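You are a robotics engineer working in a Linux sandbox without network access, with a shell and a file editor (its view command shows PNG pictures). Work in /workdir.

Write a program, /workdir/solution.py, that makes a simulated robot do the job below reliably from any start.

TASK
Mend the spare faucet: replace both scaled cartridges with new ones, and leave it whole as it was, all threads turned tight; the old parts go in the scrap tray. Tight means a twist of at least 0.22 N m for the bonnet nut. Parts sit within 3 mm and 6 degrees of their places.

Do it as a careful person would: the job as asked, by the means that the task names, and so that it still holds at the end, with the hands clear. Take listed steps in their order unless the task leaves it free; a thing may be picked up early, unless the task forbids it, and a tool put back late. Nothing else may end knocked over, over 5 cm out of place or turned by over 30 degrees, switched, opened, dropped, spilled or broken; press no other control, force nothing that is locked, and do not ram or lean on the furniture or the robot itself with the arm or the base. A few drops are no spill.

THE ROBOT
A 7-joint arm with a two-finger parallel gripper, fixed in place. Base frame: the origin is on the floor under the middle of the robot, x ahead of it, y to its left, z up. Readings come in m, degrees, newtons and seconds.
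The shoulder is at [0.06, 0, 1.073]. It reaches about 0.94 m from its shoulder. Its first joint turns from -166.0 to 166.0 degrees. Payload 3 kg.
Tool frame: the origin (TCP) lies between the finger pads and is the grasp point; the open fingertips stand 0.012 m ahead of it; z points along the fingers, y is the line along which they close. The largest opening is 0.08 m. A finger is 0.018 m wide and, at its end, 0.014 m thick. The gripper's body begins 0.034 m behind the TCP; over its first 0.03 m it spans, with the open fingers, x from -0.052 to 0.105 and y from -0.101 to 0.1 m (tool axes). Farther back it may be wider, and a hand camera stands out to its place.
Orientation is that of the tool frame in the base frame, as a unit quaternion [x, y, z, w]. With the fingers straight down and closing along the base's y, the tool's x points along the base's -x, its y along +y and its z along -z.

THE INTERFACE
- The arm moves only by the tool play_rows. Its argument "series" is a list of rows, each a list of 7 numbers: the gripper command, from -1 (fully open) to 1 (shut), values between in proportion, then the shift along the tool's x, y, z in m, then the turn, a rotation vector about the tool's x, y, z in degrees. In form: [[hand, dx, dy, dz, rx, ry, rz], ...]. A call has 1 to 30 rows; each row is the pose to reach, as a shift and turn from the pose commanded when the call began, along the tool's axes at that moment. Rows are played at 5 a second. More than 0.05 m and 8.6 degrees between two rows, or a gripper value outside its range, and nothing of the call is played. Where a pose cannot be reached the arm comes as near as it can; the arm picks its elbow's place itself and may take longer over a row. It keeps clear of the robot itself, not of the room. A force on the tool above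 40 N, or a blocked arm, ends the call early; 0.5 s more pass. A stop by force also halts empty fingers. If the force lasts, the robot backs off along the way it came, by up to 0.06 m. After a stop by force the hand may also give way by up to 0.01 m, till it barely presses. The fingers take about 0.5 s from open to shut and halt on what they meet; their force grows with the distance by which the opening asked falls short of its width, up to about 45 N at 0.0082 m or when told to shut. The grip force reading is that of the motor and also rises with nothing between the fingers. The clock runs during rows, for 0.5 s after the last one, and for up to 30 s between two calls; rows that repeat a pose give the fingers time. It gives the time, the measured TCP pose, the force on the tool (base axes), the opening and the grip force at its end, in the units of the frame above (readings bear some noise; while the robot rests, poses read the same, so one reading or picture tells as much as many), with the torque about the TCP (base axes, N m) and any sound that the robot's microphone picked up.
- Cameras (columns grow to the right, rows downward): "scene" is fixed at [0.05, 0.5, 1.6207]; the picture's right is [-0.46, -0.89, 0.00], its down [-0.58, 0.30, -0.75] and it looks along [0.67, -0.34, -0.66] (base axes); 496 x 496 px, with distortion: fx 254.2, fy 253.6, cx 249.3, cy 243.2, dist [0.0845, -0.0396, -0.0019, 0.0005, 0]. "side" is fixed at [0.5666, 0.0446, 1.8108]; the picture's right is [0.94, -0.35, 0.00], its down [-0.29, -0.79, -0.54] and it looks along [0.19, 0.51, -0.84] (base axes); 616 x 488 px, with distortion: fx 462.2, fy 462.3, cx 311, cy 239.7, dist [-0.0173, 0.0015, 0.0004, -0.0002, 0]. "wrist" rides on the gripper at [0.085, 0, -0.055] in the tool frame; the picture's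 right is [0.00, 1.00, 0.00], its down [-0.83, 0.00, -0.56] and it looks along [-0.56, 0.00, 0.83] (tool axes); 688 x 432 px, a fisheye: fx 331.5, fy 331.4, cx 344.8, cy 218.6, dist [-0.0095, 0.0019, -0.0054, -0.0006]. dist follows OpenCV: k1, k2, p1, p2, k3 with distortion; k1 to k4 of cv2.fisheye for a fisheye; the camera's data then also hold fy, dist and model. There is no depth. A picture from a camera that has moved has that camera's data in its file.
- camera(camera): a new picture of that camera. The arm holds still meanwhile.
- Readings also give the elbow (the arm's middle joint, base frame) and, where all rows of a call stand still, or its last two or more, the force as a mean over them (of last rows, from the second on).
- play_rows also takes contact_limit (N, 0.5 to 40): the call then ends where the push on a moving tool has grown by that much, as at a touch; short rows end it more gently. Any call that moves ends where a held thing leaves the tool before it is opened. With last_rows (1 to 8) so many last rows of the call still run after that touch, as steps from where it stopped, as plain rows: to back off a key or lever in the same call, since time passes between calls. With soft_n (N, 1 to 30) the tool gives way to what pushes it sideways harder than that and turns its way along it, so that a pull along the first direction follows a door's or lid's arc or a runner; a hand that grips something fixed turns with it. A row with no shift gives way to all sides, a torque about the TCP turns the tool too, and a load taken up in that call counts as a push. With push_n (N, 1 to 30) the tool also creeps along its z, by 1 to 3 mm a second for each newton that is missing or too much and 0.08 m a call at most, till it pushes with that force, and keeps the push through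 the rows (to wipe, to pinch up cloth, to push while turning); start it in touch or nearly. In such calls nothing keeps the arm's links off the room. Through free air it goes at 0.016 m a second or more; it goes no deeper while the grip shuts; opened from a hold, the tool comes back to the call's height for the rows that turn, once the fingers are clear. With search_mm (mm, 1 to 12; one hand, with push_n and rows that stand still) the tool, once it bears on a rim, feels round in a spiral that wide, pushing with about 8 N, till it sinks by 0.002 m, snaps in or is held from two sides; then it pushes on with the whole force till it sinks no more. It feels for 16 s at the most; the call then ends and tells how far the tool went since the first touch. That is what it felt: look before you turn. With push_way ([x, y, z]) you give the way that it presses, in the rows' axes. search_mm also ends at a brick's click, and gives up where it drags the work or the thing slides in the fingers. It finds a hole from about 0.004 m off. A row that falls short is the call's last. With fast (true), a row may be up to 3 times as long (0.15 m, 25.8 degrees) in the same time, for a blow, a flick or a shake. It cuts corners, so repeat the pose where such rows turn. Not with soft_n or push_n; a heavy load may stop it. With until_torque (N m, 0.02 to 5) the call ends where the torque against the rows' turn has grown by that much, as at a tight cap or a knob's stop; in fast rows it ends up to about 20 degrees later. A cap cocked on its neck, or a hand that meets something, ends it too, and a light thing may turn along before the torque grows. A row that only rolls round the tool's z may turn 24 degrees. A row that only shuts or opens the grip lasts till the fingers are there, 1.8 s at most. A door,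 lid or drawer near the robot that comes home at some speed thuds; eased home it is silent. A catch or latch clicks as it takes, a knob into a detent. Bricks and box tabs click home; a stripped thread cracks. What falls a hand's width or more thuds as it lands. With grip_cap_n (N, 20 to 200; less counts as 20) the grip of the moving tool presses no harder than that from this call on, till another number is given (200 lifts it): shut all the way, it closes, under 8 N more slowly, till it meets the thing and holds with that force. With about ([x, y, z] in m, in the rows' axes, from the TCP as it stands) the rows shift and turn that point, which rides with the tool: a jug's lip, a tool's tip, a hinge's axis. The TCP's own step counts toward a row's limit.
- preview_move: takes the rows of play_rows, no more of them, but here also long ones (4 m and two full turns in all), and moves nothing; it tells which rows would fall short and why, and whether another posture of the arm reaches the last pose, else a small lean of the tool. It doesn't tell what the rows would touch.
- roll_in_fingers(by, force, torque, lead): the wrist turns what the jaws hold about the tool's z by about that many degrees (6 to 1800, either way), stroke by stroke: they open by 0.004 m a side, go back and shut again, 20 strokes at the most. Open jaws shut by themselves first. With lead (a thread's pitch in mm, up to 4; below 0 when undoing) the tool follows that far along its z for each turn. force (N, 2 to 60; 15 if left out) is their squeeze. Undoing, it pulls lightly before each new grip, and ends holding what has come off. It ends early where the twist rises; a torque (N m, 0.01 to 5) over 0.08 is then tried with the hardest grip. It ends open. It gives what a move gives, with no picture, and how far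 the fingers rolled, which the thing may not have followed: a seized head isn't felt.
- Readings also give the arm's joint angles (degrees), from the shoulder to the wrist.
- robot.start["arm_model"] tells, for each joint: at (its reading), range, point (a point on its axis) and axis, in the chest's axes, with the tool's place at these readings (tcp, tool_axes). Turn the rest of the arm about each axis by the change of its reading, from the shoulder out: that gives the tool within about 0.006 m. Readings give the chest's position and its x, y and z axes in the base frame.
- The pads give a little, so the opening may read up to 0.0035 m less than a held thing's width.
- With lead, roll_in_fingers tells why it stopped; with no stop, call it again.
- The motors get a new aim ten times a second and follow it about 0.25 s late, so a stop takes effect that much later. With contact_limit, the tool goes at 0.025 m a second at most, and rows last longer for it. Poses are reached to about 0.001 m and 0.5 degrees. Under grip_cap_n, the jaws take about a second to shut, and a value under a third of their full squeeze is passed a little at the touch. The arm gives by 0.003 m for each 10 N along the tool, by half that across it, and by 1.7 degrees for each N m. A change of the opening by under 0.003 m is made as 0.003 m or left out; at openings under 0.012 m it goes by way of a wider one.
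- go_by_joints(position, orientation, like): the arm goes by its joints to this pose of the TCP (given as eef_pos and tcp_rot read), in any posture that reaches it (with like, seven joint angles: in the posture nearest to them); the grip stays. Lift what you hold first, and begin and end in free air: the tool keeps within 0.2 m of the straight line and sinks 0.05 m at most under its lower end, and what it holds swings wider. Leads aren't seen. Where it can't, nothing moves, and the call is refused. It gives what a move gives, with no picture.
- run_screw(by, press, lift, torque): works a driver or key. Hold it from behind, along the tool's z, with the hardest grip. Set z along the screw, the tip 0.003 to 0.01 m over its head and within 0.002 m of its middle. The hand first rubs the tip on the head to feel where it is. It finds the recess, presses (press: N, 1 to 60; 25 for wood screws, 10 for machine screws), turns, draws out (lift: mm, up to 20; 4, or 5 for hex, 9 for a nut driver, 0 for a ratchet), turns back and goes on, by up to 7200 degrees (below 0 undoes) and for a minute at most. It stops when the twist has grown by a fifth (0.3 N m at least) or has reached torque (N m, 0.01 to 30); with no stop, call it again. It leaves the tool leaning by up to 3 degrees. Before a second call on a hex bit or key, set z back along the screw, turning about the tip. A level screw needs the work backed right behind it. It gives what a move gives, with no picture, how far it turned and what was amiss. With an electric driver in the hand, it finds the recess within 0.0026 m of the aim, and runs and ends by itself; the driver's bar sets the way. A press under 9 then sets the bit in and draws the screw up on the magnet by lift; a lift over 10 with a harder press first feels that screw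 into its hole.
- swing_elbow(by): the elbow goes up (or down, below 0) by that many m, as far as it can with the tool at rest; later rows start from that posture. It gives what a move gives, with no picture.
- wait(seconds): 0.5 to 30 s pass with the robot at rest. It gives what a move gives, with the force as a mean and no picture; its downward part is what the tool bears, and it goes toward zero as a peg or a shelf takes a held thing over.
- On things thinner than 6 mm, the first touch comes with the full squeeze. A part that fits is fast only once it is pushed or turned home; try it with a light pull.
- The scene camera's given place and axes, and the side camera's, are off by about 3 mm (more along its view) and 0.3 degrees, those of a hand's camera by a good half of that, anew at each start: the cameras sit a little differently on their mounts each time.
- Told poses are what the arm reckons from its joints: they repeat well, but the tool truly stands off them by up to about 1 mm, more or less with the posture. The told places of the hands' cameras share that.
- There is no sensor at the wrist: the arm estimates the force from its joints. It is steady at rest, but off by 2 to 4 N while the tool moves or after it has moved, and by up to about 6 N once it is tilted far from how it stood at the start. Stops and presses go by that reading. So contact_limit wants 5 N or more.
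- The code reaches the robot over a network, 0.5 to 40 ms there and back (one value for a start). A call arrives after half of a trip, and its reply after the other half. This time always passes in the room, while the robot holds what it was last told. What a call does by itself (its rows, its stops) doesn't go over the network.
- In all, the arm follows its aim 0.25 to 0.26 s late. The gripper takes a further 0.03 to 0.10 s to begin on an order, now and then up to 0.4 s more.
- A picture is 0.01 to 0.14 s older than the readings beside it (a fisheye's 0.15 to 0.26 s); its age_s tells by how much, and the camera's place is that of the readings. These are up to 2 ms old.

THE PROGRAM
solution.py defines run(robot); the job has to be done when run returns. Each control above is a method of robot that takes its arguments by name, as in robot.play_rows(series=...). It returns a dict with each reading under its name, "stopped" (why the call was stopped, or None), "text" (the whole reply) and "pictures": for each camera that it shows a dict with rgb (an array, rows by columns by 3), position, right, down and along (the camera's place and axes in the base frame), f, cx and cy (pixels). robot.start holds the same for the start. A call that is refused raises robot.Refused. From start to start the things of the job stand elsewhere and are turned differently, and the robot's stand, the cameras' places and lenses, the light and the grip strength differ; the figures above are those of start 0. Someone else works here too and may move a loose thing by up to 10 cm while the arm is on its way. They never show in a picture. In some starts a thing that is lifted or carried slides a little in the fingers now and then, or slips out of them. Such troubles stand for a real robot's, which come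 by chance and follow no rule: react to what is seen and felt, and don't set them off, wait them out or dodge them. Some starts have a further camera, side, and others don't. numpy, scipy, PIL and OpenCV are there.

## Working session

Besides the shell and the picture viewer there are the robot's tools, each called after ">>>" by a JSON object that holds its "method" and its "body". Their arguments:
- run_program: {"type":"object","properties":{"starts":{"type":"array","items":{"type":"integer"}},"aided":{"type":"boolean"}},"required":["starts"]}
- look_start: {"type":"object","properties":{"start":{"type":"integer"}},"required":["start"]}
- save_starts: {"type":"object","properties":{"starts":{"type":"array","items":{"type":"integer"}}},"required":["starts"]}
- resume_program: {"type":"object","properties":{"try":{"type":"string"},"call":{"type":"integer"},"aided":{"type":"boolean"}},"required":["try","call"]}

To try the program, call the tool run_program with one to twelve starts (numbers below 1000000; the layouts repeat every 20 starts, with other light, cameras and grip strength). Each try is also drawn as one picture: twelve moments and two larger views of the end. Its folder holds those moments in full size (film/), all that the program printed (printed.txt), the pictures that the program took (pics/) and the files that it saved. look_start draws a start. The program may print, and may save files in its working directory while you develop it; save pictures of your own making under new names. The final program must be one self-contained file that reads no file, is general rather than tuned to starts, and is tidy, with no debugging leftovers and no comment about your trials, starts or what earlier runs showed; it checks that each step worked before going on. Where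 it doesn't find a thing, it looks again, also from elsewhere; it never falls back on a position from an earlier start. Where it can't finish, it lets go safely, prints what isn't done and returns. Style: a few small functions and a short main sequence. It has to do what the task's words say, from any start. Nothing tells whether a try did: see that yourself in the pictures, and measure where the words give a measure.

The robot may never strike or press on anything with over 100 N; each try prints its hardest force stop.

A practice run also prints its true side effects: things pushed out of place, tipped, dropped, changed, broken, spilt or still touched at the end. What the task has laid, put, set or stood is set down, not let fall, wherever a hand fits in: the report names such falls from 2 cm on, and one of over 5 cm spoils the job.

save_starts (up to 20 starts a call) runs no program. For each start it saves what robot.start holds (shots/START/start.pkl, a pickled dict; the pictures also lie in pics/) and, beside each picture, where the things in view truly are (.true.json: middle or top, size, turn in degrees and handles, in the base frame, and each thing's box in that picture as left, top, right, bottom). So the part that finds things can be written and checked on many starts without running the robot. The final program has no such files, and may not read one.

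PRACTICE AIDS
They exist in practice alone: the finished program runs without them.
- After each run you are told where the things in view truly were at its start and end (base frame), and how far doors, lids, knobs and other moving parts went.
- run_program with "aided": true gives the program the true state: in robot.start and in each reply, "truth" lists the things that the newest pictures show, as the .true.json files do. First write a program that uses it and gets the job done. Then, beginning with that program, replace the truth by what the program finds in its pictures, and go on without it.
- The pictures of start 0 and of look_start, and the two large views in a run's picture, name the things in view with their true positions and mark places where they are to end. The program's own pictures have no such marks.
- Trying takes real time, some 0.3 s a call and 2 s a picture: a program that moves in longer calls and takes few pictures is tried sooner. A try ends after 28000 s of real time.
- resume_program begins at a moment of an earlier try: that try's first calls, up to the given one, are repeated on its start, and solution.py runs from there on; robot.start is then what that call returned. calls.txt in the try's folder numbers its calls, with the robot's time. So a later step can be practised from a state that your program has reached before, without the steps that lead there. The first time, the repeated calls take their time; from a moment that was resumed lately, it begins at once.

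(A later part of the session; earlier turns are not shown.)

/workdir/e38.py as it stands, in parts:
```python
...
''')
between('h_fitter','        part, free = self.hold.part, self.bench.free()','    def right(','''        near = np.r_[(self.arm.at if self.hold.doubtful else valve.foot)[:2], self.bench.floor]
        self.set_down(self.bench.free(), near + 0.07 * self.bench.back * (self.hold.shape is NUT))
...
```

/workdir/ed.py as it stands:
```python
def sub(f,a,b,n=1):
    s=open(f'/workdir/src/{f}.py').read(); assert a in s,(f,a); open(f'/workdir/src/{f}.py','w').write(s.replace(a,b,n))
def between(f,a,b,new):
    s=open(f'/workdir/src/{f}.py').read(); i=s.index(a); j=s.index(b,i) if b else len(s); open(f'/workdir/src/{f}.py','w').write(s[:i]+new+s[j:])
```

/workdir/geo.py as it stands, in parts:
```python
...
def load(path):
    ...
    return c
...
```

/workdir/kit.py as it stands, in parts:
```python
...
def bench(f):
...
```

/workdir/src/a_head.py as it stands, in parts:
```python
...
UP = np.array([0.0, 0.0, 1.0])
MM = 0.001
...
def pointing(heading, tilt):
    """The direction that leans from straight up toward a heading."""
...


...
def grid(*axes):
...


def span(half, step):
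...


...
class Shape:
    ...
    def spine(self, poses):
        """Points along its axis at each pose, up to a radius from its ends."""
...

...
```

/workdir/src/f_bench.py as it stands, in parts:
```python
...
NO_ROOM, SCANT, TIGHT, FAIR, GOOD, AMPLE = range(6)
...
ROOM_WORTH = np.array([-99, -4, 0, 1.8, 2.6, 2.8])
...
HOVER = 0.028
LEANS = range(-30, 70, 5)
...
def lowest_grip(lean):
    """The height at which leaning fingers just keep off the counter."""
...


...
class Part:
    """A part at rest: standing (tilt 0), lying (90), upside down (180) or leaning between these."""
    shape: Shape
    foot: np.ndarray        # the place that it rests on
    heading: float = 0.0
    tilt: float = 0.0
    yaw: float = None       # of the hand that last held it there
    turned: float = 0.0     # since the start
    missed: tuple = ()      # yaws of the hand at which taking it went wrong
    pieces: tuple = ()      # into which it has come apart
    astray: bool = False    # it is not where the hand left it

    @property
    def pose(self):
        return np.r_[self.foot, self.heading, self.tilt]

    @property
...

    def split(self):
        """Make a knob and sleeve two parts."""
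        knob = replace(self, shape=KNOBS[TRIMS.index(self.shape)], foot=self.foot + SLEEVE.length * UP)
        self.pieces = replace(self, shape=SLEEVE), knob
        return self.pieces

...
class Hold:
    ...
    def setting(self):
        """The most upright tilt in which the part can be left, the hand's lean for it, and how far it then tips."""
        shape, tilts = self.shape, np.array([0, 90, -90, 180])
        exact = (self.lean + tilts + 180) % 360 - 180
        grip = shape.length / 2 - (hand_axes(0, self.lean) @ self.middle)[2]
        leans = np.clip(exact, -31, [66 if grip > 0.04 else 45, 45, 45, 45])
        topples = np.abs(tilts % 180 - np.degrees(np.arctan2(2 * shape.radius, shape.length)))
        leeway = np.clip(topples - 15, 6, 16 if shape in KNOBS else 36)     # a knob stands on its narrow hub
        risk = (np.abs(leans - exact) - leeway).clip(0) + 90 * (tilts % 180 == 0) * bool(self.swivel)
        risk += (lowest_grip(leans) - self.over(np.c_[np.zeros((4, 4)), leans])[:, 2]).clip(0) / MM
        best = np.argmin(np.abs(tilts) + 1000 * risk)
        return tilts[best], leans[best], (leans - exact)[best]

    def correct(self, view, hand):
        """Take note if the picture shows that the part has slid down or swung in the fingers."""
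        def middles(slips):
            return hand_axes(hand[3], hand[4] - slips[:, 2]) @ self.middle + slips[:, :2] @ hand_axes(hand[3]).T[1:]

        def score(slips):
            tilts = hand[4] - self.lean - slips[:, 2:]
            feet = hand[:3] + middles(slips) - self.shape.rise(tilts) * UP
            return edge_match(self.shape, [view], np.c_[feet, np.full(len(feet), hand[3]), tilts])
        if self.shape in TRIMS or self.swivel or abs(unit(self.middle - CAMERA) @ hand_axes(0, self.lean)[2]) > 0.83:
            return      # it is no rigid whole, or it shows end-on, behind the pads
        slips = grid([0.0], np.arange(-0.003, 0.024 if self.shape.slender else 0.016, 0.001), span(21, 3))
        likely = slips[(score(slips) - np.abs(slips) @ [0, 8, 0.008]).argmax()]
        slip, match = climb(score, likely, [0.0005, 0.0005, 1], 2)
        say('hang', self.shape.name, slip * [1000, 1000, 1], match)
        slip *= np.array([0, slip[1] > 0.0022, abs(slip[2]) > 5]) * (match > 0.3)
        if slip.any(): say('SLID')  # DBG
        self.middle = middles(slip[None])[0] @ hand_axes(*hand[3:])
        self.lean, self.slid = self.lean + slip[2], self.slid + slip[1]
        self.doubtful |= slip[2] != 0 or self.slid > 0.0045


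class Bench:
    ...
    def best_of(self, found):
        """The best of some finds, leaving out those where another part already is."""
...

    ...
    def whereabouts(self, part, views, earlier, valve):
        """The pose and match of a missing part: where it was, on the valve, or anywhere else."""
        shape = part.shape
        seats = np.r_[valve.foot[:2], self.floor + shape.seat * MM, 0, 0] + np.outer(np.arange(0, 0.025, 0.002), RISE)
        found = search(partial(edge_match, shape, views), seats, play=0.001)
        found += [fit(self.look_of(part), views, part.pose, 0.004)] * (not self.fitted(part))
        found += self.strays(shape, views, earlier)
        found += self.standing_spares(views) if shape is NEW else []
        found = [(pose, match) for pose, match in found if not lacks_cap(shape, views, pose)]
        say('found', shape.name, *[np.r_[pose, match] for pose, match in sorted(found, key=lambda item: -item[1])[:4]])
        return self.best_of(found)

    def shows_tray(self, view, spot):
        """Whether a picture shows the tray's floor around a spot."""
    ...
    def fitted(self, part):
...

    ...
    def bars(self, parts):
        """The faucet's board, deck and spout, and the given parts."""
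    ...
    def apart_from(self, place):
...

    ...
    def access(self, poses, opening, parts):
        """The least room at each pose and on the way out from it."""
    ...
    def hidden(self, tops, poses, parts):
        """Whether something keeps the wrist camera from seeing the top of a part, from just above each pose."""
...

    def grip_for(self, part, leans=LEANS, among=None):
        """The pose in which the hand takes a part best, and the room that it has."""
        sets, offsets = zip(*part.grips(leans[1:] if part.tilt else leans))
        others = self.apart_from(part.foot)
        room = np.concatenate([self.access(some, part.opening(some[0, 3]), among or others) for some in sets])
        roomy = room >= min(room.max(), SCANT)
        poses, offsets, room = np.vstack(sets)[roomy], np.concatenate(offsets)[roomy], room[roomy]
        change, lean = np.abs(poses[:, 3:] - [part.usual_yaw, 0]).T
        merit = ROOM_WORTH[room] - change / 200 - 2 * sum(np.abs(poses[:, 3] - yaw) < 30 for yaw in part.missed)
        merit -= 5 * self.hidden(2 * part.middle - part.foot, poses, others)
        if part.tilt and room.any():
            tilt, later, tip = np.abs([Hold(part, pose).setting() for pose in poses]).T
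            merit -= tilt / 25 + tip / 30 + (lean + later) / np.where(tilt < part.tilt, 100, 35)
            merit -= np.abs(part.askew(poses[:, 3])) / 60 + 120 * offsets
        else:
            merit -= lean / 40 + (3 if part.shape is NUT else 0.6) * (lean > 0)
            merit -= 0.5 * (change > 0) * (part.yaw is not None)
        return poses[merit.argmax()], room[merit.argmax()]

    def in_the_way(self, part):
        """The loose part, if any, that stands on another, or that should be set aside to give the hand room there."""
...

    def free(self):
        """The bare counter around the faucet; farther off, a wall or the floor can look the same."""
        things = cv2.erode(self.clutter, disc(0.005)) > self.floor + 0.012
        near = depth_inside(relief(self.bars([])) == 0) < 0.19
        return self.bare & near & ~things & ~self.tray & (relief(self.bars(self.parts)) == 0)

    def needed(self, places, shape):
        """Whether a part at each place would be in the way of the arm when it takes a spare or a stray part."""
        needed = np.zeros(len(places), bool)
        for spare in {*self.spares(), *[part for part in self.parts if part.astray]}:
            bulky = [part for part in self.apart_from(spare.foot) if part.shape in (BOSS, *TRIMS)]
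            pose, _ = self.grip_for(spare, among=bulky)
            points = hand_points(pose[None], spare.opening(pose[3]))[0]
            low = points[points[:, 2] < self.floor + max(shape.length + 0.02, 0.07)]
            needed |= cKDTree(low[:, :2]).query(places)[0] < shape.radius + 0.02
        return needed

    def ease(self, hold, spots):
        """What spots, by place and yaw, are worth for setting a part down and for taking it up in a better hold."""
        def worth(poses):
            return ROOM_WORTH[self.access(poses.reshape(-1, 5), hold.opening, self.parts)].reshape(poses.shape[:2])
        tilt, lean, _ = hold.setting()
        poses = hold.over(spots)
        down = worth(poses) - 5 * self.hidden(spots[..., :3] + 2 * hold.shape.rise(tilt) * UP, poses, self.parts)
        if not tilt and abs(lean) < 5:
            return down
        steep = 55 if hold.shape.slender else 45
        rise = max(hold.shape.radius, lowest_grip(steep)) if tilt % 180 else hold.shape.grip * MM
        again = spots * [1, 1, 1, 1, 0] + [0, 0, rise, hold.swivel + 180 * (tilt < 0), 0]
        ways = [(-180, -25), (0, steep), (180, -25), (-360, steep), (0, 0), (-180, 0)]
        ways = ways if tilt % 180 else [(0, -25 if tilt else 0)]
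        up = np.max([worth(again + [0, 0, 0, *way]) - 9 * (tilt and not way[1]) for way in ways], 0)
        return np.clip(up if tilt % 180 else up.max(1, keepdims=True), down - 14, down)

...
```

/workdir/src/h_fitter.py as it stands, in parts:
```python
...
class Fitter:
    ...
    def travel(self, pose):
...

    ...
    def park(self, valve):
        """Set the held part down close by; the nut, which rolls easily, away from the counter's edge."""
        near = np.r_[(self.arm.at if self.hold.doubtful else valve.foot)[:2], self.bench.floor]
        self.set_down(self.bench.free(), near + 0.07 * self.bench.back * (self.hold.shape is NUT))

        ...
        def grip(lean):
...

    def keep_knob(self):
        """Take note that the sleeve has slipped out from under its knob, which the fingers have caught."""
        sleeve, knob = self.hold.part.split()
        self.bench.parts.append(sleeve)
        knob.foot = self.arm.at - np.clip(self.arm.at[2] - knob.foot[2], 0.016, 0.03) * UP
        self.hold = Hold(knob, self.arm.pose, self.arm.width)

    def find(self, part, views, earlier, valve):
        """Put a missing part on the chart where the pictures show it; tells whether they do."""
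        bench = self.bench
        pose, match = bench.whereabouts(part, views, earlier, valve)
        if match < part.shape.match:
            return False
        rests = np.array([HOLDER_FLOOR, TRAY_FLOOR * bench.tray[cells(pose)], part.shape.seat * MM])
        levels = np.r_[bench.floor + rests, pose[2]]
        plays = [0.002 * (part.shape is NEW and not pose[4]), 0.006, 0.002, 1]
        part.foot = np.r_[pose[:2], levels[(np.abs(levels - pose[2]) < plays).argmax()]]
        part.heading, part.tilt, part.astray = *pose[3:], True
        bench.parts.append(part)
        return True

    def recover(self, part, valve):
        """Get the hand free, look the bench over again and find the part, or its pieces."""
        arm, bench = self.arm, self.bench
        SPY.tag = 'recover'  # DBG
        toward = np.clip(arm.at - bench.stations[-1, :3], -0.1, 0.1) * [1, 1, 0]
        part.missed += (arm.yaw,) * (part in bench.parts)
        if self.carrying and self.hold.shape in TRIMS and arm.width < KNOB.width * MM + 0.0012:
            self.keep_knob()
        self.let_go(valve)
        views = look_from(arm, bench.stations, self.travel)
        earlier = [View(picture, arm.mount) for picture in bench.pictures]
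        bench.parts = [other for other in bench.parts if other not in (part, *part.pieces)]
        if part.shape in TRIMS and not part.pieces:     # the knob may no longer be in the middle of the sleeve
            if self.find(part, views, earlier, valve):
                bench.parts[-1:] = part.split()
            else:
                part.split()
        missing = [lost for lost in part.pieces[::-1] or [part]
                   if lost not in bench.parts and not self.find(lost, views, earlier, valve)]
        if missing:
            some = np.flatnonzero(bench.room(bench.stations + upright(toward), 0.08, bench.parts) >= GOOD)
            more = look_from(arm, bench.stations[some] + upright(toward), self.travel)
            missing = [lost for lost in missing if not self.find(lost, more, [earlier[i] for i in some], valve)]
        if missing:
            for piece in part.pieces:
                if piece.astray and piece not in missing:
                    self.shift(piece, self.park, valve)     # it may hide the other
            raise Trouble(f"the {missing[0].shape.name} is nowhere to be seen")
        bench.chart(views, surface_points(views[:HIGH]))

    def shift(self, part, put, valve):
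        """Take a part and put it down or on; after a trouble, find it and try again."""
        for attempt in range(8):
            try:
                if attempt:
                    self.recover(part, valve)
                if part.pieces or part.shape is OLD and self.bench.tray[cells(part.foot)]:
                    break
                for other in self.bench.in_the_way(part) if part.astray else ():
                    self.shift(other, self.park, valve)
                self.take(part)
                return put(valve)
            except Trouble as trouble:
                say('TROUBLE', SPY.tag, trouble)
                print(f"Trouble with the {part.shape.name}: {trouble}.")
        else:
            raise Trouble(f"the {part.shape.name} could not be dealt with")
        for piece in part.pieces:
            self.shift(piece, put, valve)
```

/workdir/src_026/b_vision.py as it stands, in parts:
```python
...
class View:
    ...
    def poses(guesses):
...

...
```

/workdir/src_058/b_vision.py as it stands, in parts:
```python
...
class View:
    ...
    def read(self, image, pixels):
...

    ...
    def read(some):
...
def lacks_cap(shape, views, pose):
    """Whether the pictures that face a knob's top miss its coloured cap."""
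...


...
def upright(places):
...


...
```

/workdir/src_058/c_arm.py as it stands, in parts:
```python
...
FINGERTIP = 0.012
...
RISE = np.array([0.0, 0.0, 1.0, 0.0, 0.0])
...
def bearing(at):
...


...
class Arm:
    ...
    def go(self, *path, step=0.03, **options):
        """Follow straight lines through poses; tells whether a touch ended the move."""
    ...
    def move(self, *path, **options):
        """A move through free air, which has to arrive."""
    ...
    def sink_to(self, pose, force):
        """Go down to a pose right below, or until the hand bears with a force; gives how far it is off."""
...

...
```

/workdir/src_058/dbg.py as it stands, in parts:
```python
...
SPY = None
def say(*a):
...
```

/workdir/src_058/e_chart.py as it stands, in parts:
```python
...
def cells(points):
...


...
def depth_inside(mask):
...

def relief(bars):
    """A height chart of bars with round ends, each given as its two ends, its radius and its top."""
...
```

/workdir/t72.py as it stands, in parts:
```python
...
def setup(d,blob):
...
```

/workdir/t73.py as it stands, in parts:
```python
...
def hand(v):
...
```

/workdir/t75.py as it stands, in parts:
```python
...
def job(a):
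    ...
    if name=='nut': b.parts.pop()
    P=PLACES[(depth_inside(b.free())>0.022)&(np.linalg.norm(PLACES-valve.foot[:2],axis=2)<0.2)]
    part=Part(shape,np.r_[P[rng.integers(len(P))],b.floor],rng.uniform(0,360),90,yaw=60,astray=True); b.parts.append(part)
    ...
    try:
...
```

```bash
cd /workdir && cat > e39.py <<'EOF'
from ed import *
sub('f_bench','''        leans = np.clip(exact, -31, [66 if grip > 0.04 else 45, 45, 45, 45])
''','''        high = (tilts == 0) & (grip > 0.04)
        leans = np.clip(exact, np.where(high, -46, -31), np.where(high, 66, 45))
''')
between('f_bench','        steep = 55 if','        up = np.max([worth(again','''        again = spots * [1, 1, 1, 1, 0] + [0, 0, 0, hold.swivel + 180 * (tilt < 0), 0]
        if tilt % 180:
            stem = hold.shape.slender * 0.023 * pointing(again[..., 3], 90)
            again += upright(stem + max(hold.shape.radius, lowest_grip(45)) * UP)
            ways = [(-180, -25), (180, -25), (0, 45), (-360, 45), (0, 0), (-180, 0)]
        else:
            again += hold.shape.grip * MM * RISE
            ways = [(0, -25 if tilt else 0)]
''')
sub('f_bench','merit -= tilt / 25 + tip','merit -= tilt / 15 + tip')
# finds that a closer look has not borne out rank lower
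sub('f_bench','''    missed: tuple = ()      # yaws of the hand at which''','''    missed: tuple = ()      # poses of the hand at which''')
sub('f_bench','''    def split(self):''','''    def misses_at(self, place):
        return [hand[3] for hand in self.missed if np.linalg.norm(hand[:2] - place[:2]) < 0.035]

    def split(self):''')
sub('f_bench','''        merit = ROOM_WORTH[room] - change / 200 - 2 * sum(np.abs(poses[:, 3] - yaw) < 30 for yaw in part.missed)
        merit -= 5 * self.hidden(2 * part.middle - part.foot, poses, others)
''','''        merit = ROOM_WORTH[room] - change / 200 - 5 * self.hidden(2 * part.middle - part.foot, poses, others)
        merit -= 2 * sum(np.abs(poses[:, 3] - yaw) < 30 for yaw in part.misses_at(part.foot))
''')
sub('f_bench','''"""The pose and match of a missing part: where it was, on the valve, or anywhere else."""''','''"""The pose of a missing part, if it shows: where it was, on the valve, or anywhere else."""''')
sub('f_bench','''        found = [(pose, match) for pose, match in found if not lacks_cap(shape, views, pose)]
''','')
sub('f_bench','''[:4]])
        return self.best_of(found)
''','''[:4]])
        return self.best_of([(pose, match - 0.08 * len(part.misses_at(pose))) for pose, match in found
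                             if match > shape.match and not lacks_cap(shape, views, pose)])[0]
''')
sub('h_fitter','''        pose, match = bench.whereabouts(part, views, earlier, valve)
        if match < part.shape.match:
''','''        pose = bench.whereabouts(part, views, earlier, valve)
        if pose is None:
''')
sub('h_fitter','part.missed += (arm.yaw,) *','part.missed += (arm.pose,) *')
sub('f_bench','''        self.doubtful |= slip[2] != 0 or self.slid > 0.0045
''','''        self.doubtful |= slip[2] != 0 or self.slid > 0.0045 or self.shape.slender and match < 0.17
''')
EOF
PYTHONPATH=. python3 e39.py; timeout 560 python3 t75.py new
```

```text
new [(('hand has no room', 0), 5), (('new cartridge do', 7), 3), (('ok', 1), 8), (('ok', 2), 15), (('ok', 3), 5), (('ok', 4), 2), (('ok', 5), 1), (('ok', 6), 1)] [ 0  1  4 11 13 11] 256 [('514', 7), ('516', 9), ('519', 14), ('519', 15), ('521', 18), ('525', 27), ('532', 32), ('539', 38)]
```

```bash
cd /workdir && cat > t77.py <<'EOF'
from mock import *
from t72 import setup
# at places without a grip: room for offset grips, and for shut fingers set on top
def job(a):
    cv2.setNumThreads(1); d,blob,p=a
    b=setup(d,blob); nut=b.parts[-1]; nut.foot=np.r_[p,b.floor]; oth=[q for q in b.parts if b.fitted(q)]
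    plain=b.grip_for(nut,among=oth)[1]
    ah,asd,up,yaw,lean=grid([-8,0,8],[-4,0,4],[0,6],bearing(nut.foot)+np.arange(-100,190,10),LEANS).T[...,None]
    f=pointing(yaw[:,0],90); P=np.c_[nut.foot+MM*(ah*f+asd*np.cross(UP,f)+(26+up)*UP),yaw,lean]
    r=b.access(P,0.048,oth); 
    yaw,lean=grid(bearing(nut.foot)+np.arange(-100,190,10),LEANS).T
    Q=np.c_[nut.foot+0.027*UP+FINGERTIP*pointing(yaw,lean)+0.009*pointing(yaw,lean-90*np.sign(lean))*(lean!=0)[:,None],yaw,lean]
    q=b.access(Q,0,oth); k=np.argmax(q-np.abs(lean)/100)
    return d[-3:],plain,r.max(),P[np.argmax(r-np.abs(P[:,4])/100),3:].round(),q.max(),Q[k,3:].round()
if __name__=='__main__':
    res=pickle.load(open('v/moved2.pkl','rb')); A=[r[:3] for r in res if r[4]==0]
    R=pickle.load(open('v/moved.pkl','rb')); d,out=R[2]; b=setup(d,out[0][0]); mid=np.mean([v.foot for v in b.valves],0)
    A+=[(d,out[0][0],np.array([.539,.474]))]+[(d,out[0][0],(mid-x*b.back+y*np.cross(UP,b.back))[:2]) for x,y in ((.08,0),(.1,0),(.08,.045),(.076,.08),(.1,.02))]
    with Pool(2) as P:
        for r in P.map(job,A,1): print(*r)
EOF
python3 t77.py
```

```text
511 0 0 [-76.   0.] 2 [114.   0.]
516 0 0 [-53.   0.] 3 [177.  50.]
516 0 2 [  6. -20.] 4 [186.  40.]
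516 0 0 [-57.   0.] 0 [-57.   0.]
519 0 1 [-8.  0.] 2 [122.   0.]
519 0 1 [171.   0.] 2 [121.   0.]
522 0 3 [158.  60.] 4 [148.  55.]
522 0 1 [4. 0.] 1 [-56.   0.]
522 0 1 [173.   0.] 3 [153.  20.]
523 0 1 [-9.  0.] 2 [121.   0.]
524 0 2 [46.  0.] 4 [56.  5.]
525 0 1 [-6.  0.] 3 [124.   0.]
528 0 1 [-8.  0.] 1 [52.  0.]
528 0 1 [171.   0.] 2 [131.   0.]
511 0 0 [-55.   0.] 0 [-55.   0.]
511 0 0 [-57.   0.] 0 [-57.   0.]
511 0 0 [-56.   0.] 0 [-56.   0.]
511 0 0 [-55.   0.] 4 [135.  50.]
511 0 2 [157.  55.] 3 [137.  30.]
511 0 1 [115.  50.] 0 [-55.   0.]
```

```bash
cd /workdir && cat > e40.py <<'EOF'
from ed import *
sub('f_bench','''    def free(self):
        """The bare counter''','''    def free(self, parts):
        """The bare counter''')
sub('f_bench','~self.tray & (relief(self.bars(self.parts)) == 0)','~self.tray & (relief(self.bars(parts)) == 0)')
sub('h_fitter','self.bench.free()','self.bench.free(self.bench.parts)')
sub('f_bench','''    def needed(self''','''    def drag_for(self, part):
        """The poses between which the shut fingers, set on a part, draw it to a more open place; and their room."""
        others, radius = self.apart_from(part.foot), part.shape.radius
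        shifts = grid(span(0.06, 0.005), span(0.06, 0.005), [0], [0], [0])
        spare = depth_inside(self.free(others))[cells(part.shape.spine(part.pose + shifts))].min(0) - radius
        shift = shifts[(np.minimum(spare, 0.02) - 0.2 * np.abs(np.linalg.norm(shifts, axis=1) - 0.04)).argmax()]
        rim, yaw, lean = grid([0, 0.6 * radius * (part.tilt % 180 == 0)], bearing(part.foot) + span(190, 10), LEANS).T
        to_wrist = rim[:, None] * pointing(yaw, 90) + 0.009 * pointing(yaw, lean - 90)
        at = 2 * part.middle - part.foot + np.sign(lean)[:, None] * to_wrist + FINGERTIP * pointing(yaw, lean)
        starts = np.c_[at, yaw, lean]
        room = np.min([self.access(starts + share * shift, 0, others) for share in (0, 0.5, 1)], 0)
        best = (ROOM_WORTH[room] - np.abs(lean) / 60 - 50 * rim).argmax()
        return starts[best], starts[best] + shift, room[best]

    def needed(self''')
sub('h_fitter','''    def keep_knob(self):''','''    def make_room(self, part, valve):
        """Set aside what is in the way of a stray part, or draw that into the open with the fingertips."""
        arm, bench = self.arm, self.bench
        for other in bench.in_the_way(part):
            self.shift(other, self.park, valve)
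        if bench.fitted(part) or bench.grip_for(part)[1] >= (TIGHT if part.misses_at(part.foot) else SCANT):
            return
        start, end, room = bench.drag_for(part)
        say('drag', start, end, room)
        SPY.tag = 'drag'  # DBG
        if room:
            arm.grip(0)
            self.travel(start + HOVER * RISE)
            arm.sink_to(start - 0.006 * RISE, 6)
            arm.go(np.r_[end[:2], arm.at[2] - 0.001, end[3:]], step=0.003, contact_limit=14)
            part.foot = part.foot + (arm.at - start[:3]) * (1 - UP)
            arm.move(arm.pose + HOVER * RISE)

    def keep_knob(self):''')
sub('h_fitter','''                for other in self.bench.in_the_way(part) if part.astray else ():
                    self.shift(other, self.park, valve)
''','''                if part.astray:
                    self.make_room(part, valve)
''')
EOF
PYTHONPATH=. python3 e40.py; sed -i 's/b\.free()/b.free(b.parts)/g' t62.py t71.py t75.py
python3 - <<'EOF'
s=open('t77.py').read(); i=s.index('    plain='); j=s.index("if __name__")
s=s[:i]+'''    b.parts=oth+[nut]; s,e,r=b.drag_for(nut); nut.foot=nut.foot+(e-s)[:3]
    return d[-3:],s[3:].round(),((e-s)[:2]*1000).round(),r,b.grip_for(nut)[1]
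'''+s[j:]
open('t78.py','w').write(s)
EOF
python3 t78.py; cat src/x_exp.py | head -40; cat md.sh
```

```text
511 [154.  35.] [-45. -50.] 3 4
516 [167.  60.] [  0. -40.] 3 2
516 [186.  40.] [  0. -40.] 4 4
516 [-147.    0.] [-40.   0.] 0 4
519 [122.   0.] [-40.   0.] 2 4
519 [141.  30.] [-40.   0.] 3 3
522 [148.  55.] [-40.   0.] 4 5
522 [174.  20.] [-15. -25.] 2 2
522 [163.  15.] [-5.  5.] 4 1
523 [141.   5.] [-20.  25.] 3 3
524 [56.  5.] [  0. -45.] 4 4
525 [134.   0.] [-25. -35.] 3 4
528 [152.   5.] [-30.  30.] 2 4
528 [141.  30.] [-25.  30.] 3 3
511 [115.  60.] [-20.  35.] 3 4
511 [-147.    0.] [-20.  55.] 0 3
511 [-146.    0.] [-5. 55.] 0 4
511 [135.  50.] [-20.  35.] 4 2
511 [127.  30.] [-40.   0.] 4 4
511 [115.  60.] [-5. 40.] 2 4


def mend(fitter, valve):
    arm, bench = fitter.arm, fitter.bench; valve = bench.valves[0]
    trim = bench.stack(valve.foot)[-1]; bench.parts.remove(trim); bench.parts += trim.split(); sleeve, knob = trim.pieces
    fitter.shift(knob, fitter.park, valve)
    yaw, angle = bench.stroke_for(valve.foot); rng = np.random.default_rng(0)
    arm.grip(0.06); fitter.travel(np.r_[valve.foot[:2], fitter.hover_height(valve.foot), yaw + angle / 2, 0]); fitter.locate(sleeve, arm.look())
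    for cap, h, n in ((20, 47.5, 25), (20, 42, 40), (20, 36, 60), (200, 47.5, 60), (200, 42, 50), (200, 36, 60)):
        W = []; SPY.tag = f'exp {cap} {h}'
        for i in range(n):
            arm.go(np.r_[sleeve.foot + h * MM * UP + rng.normal(0, 0.0005, 3), yaw + rng.uniform(0.3, 0.7) * angle, 0], contact_limit=12)
            idle = np.array(arm.reply['wrist_force'])
            arm.play([[0] * 7], grip_cap_n=cap)
            arm.play([[0, 0, 0, -d, 0, 0, 0] for d in (0.008, 0.008, 0.003, 0, -0.001)]); W.append(arm.width * 1000)
            arm.grip(0.064)
            if np.linalg.norm((arm.reply['wrist_force'] - idle)[:2]) > 4:
                print('CAUGHT?', cap, h, i, W[-1], arm.reply['wrist_force'])
                if np.linalg.norm(arm.at[:2] - sleeve.foot[:2]) > 0.002: raise Trouble('caught')
        print(cap, h, np.round(np.percentile(W, [0, 25, 50, 75, 100]), 1), arm.reply['time'])
    raise Trouble('done')
cd /workdir; cat src/[a-i]_*.py src/dbg.py src/x_drop.py | sed 's/for attempt in range(6)/for attempt in range(4)/; s/^\( *\)print(f"Trouble with.*/\1pass/' > solution.py; python3 -c "import ast;ast.parse(open('solution.py').read())"; wc -l solution.py
```

```bash
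cd /workdir; ls; wc -l src/*; cat mk.sh md.sh mt.sh final.py
```

```text
__pycache__
col.py
drops.py
e1.py
e10.py
e11.py
e12.py
e13.py
e14.py
e15.py
e16.py
e17.py
e18.py
e19.py
e2.py
e20.py
e21.py
e22.py
e23.py
e24.py
e25.py
e26.py
e27.py
e28.py
e29.py
e3.py
e30.py
e31.py
e32.py
e33.py
e34.py
e35.py
e36.py
e37.py
e38.py
e39.py
e4.py
e40.py
e5.py
e6.py
e7.py
e8.py
e9.py
ed.py
final.py
geo.py
kb.py
kit.py
lg.py
lib0.py
md.sh
mk.sh
mock.py
moved.py
mt.sh
mx.sh
off.py
pics
prof.py
prof2.py
pv.py
runs
shots
slides.py
solution.py
src
src_026
src_034
src_036
src_037
src_038
src_039
src_041
src_048
src_053
src_057
src_058
start0
states.py
t1.py
t10.py
t11.py
t12.py
t13.py
t14.py
t15.py
t16.py
t17.py
t18.py
t19.py
t2.py
t20.py
t21.py
t22.py
t23.py
t24.py
t25.py
t26.py
t27.py
t28.py
t29.py
t3.py
t30.py
t31.py
t32.py
t33.py
t34.py
t35.py
t36.py
t37.py
t38.py
t39.py
t4.py
t40.py
t41.py
t42.py
t43.py
t44.py
t45.py
t46.py
t47.py
t48.py
t49.py
t5.py
t50.py
t51.py
t52.py
t53.py
t54.py
t55.py
t56.py
t57.py
t58.py
t59.py
t6.py
t60.py
t61.py
t62.py
t63.py
t64.py
t65.py
t66.py
t7.py
t70.py
t71.py
t72.py
t73.py
t74.py
t75.py
t76.py
t77.py
t78.py
t8.py
t9.py
tile.py
truth.py
unused.py
v
zoom.py
  143 src/a_head.py
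  230 src/b_vision.py
  150 src/c_arm.py
   40 src/d_stereo.py
   42 src/dbg.py
  117 src/e_chart.py
  504 src/f_bench.py
   87 src/g_survey.py
  390 src/h_fitter.py
   37 src/i_main.py
   33 src/x_drop.py
   21 src/x_exp.py
    2 src/x_survey.py
   11 src/x_trim.py
 1807 total
#!/bin/bash
cd /workdir; cat src/[a-i]_*.py src/dbg.py > solution.py; python3 -m py_compile solution.py && wc -l solution.py
cd /workdir; cat src/[a-i]_*.py src/dbg.py src/x_drop.py | sed 's/for attempt in range(6)/for attempt in range(4)/; s/^\( *\)print(f"Trouble with.*/\1pass/' > solution.py; python3 -c "import ast;ast.parse(open('solution.py').read())"; wc -l solution.py
cd /workdir; cat src/[a-i]_*.py src/dbg.py src/x_drop.py src/x_trim.py | sed 's/for attempt in range(6)/for attempt in range(4)/; s/^\( *\)print(f"Trouble with.*/\1pass/' > solution.py; python3 -c "import ast;ast.parse(open('solution.py').read())"; wc -l solution.py
# builds the tidy, self-contained solution.py from src
import glob,re,ast
out=[]
for f in sorted(glob.glob('src/[a-i]_*.py')):
    for l in open(f).read().split('\n')[:-1]:
        if '# DBG' in l or re.match(r'\s*say\(',l): continue
        out.append(l)
s='\n'.join(out)+'\n'
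assert not re.search(r'\b(say|SPY|terr|true|KEEP|DBG)\b',s), re.findall(r'.*\b(?:say|SPY|terr|true|KEEP|DBG)\b.*',s)
ast.parse(s); open('solution.py','w').write(s); print(len(out),'lines; longest',max(map(len,out)))
```

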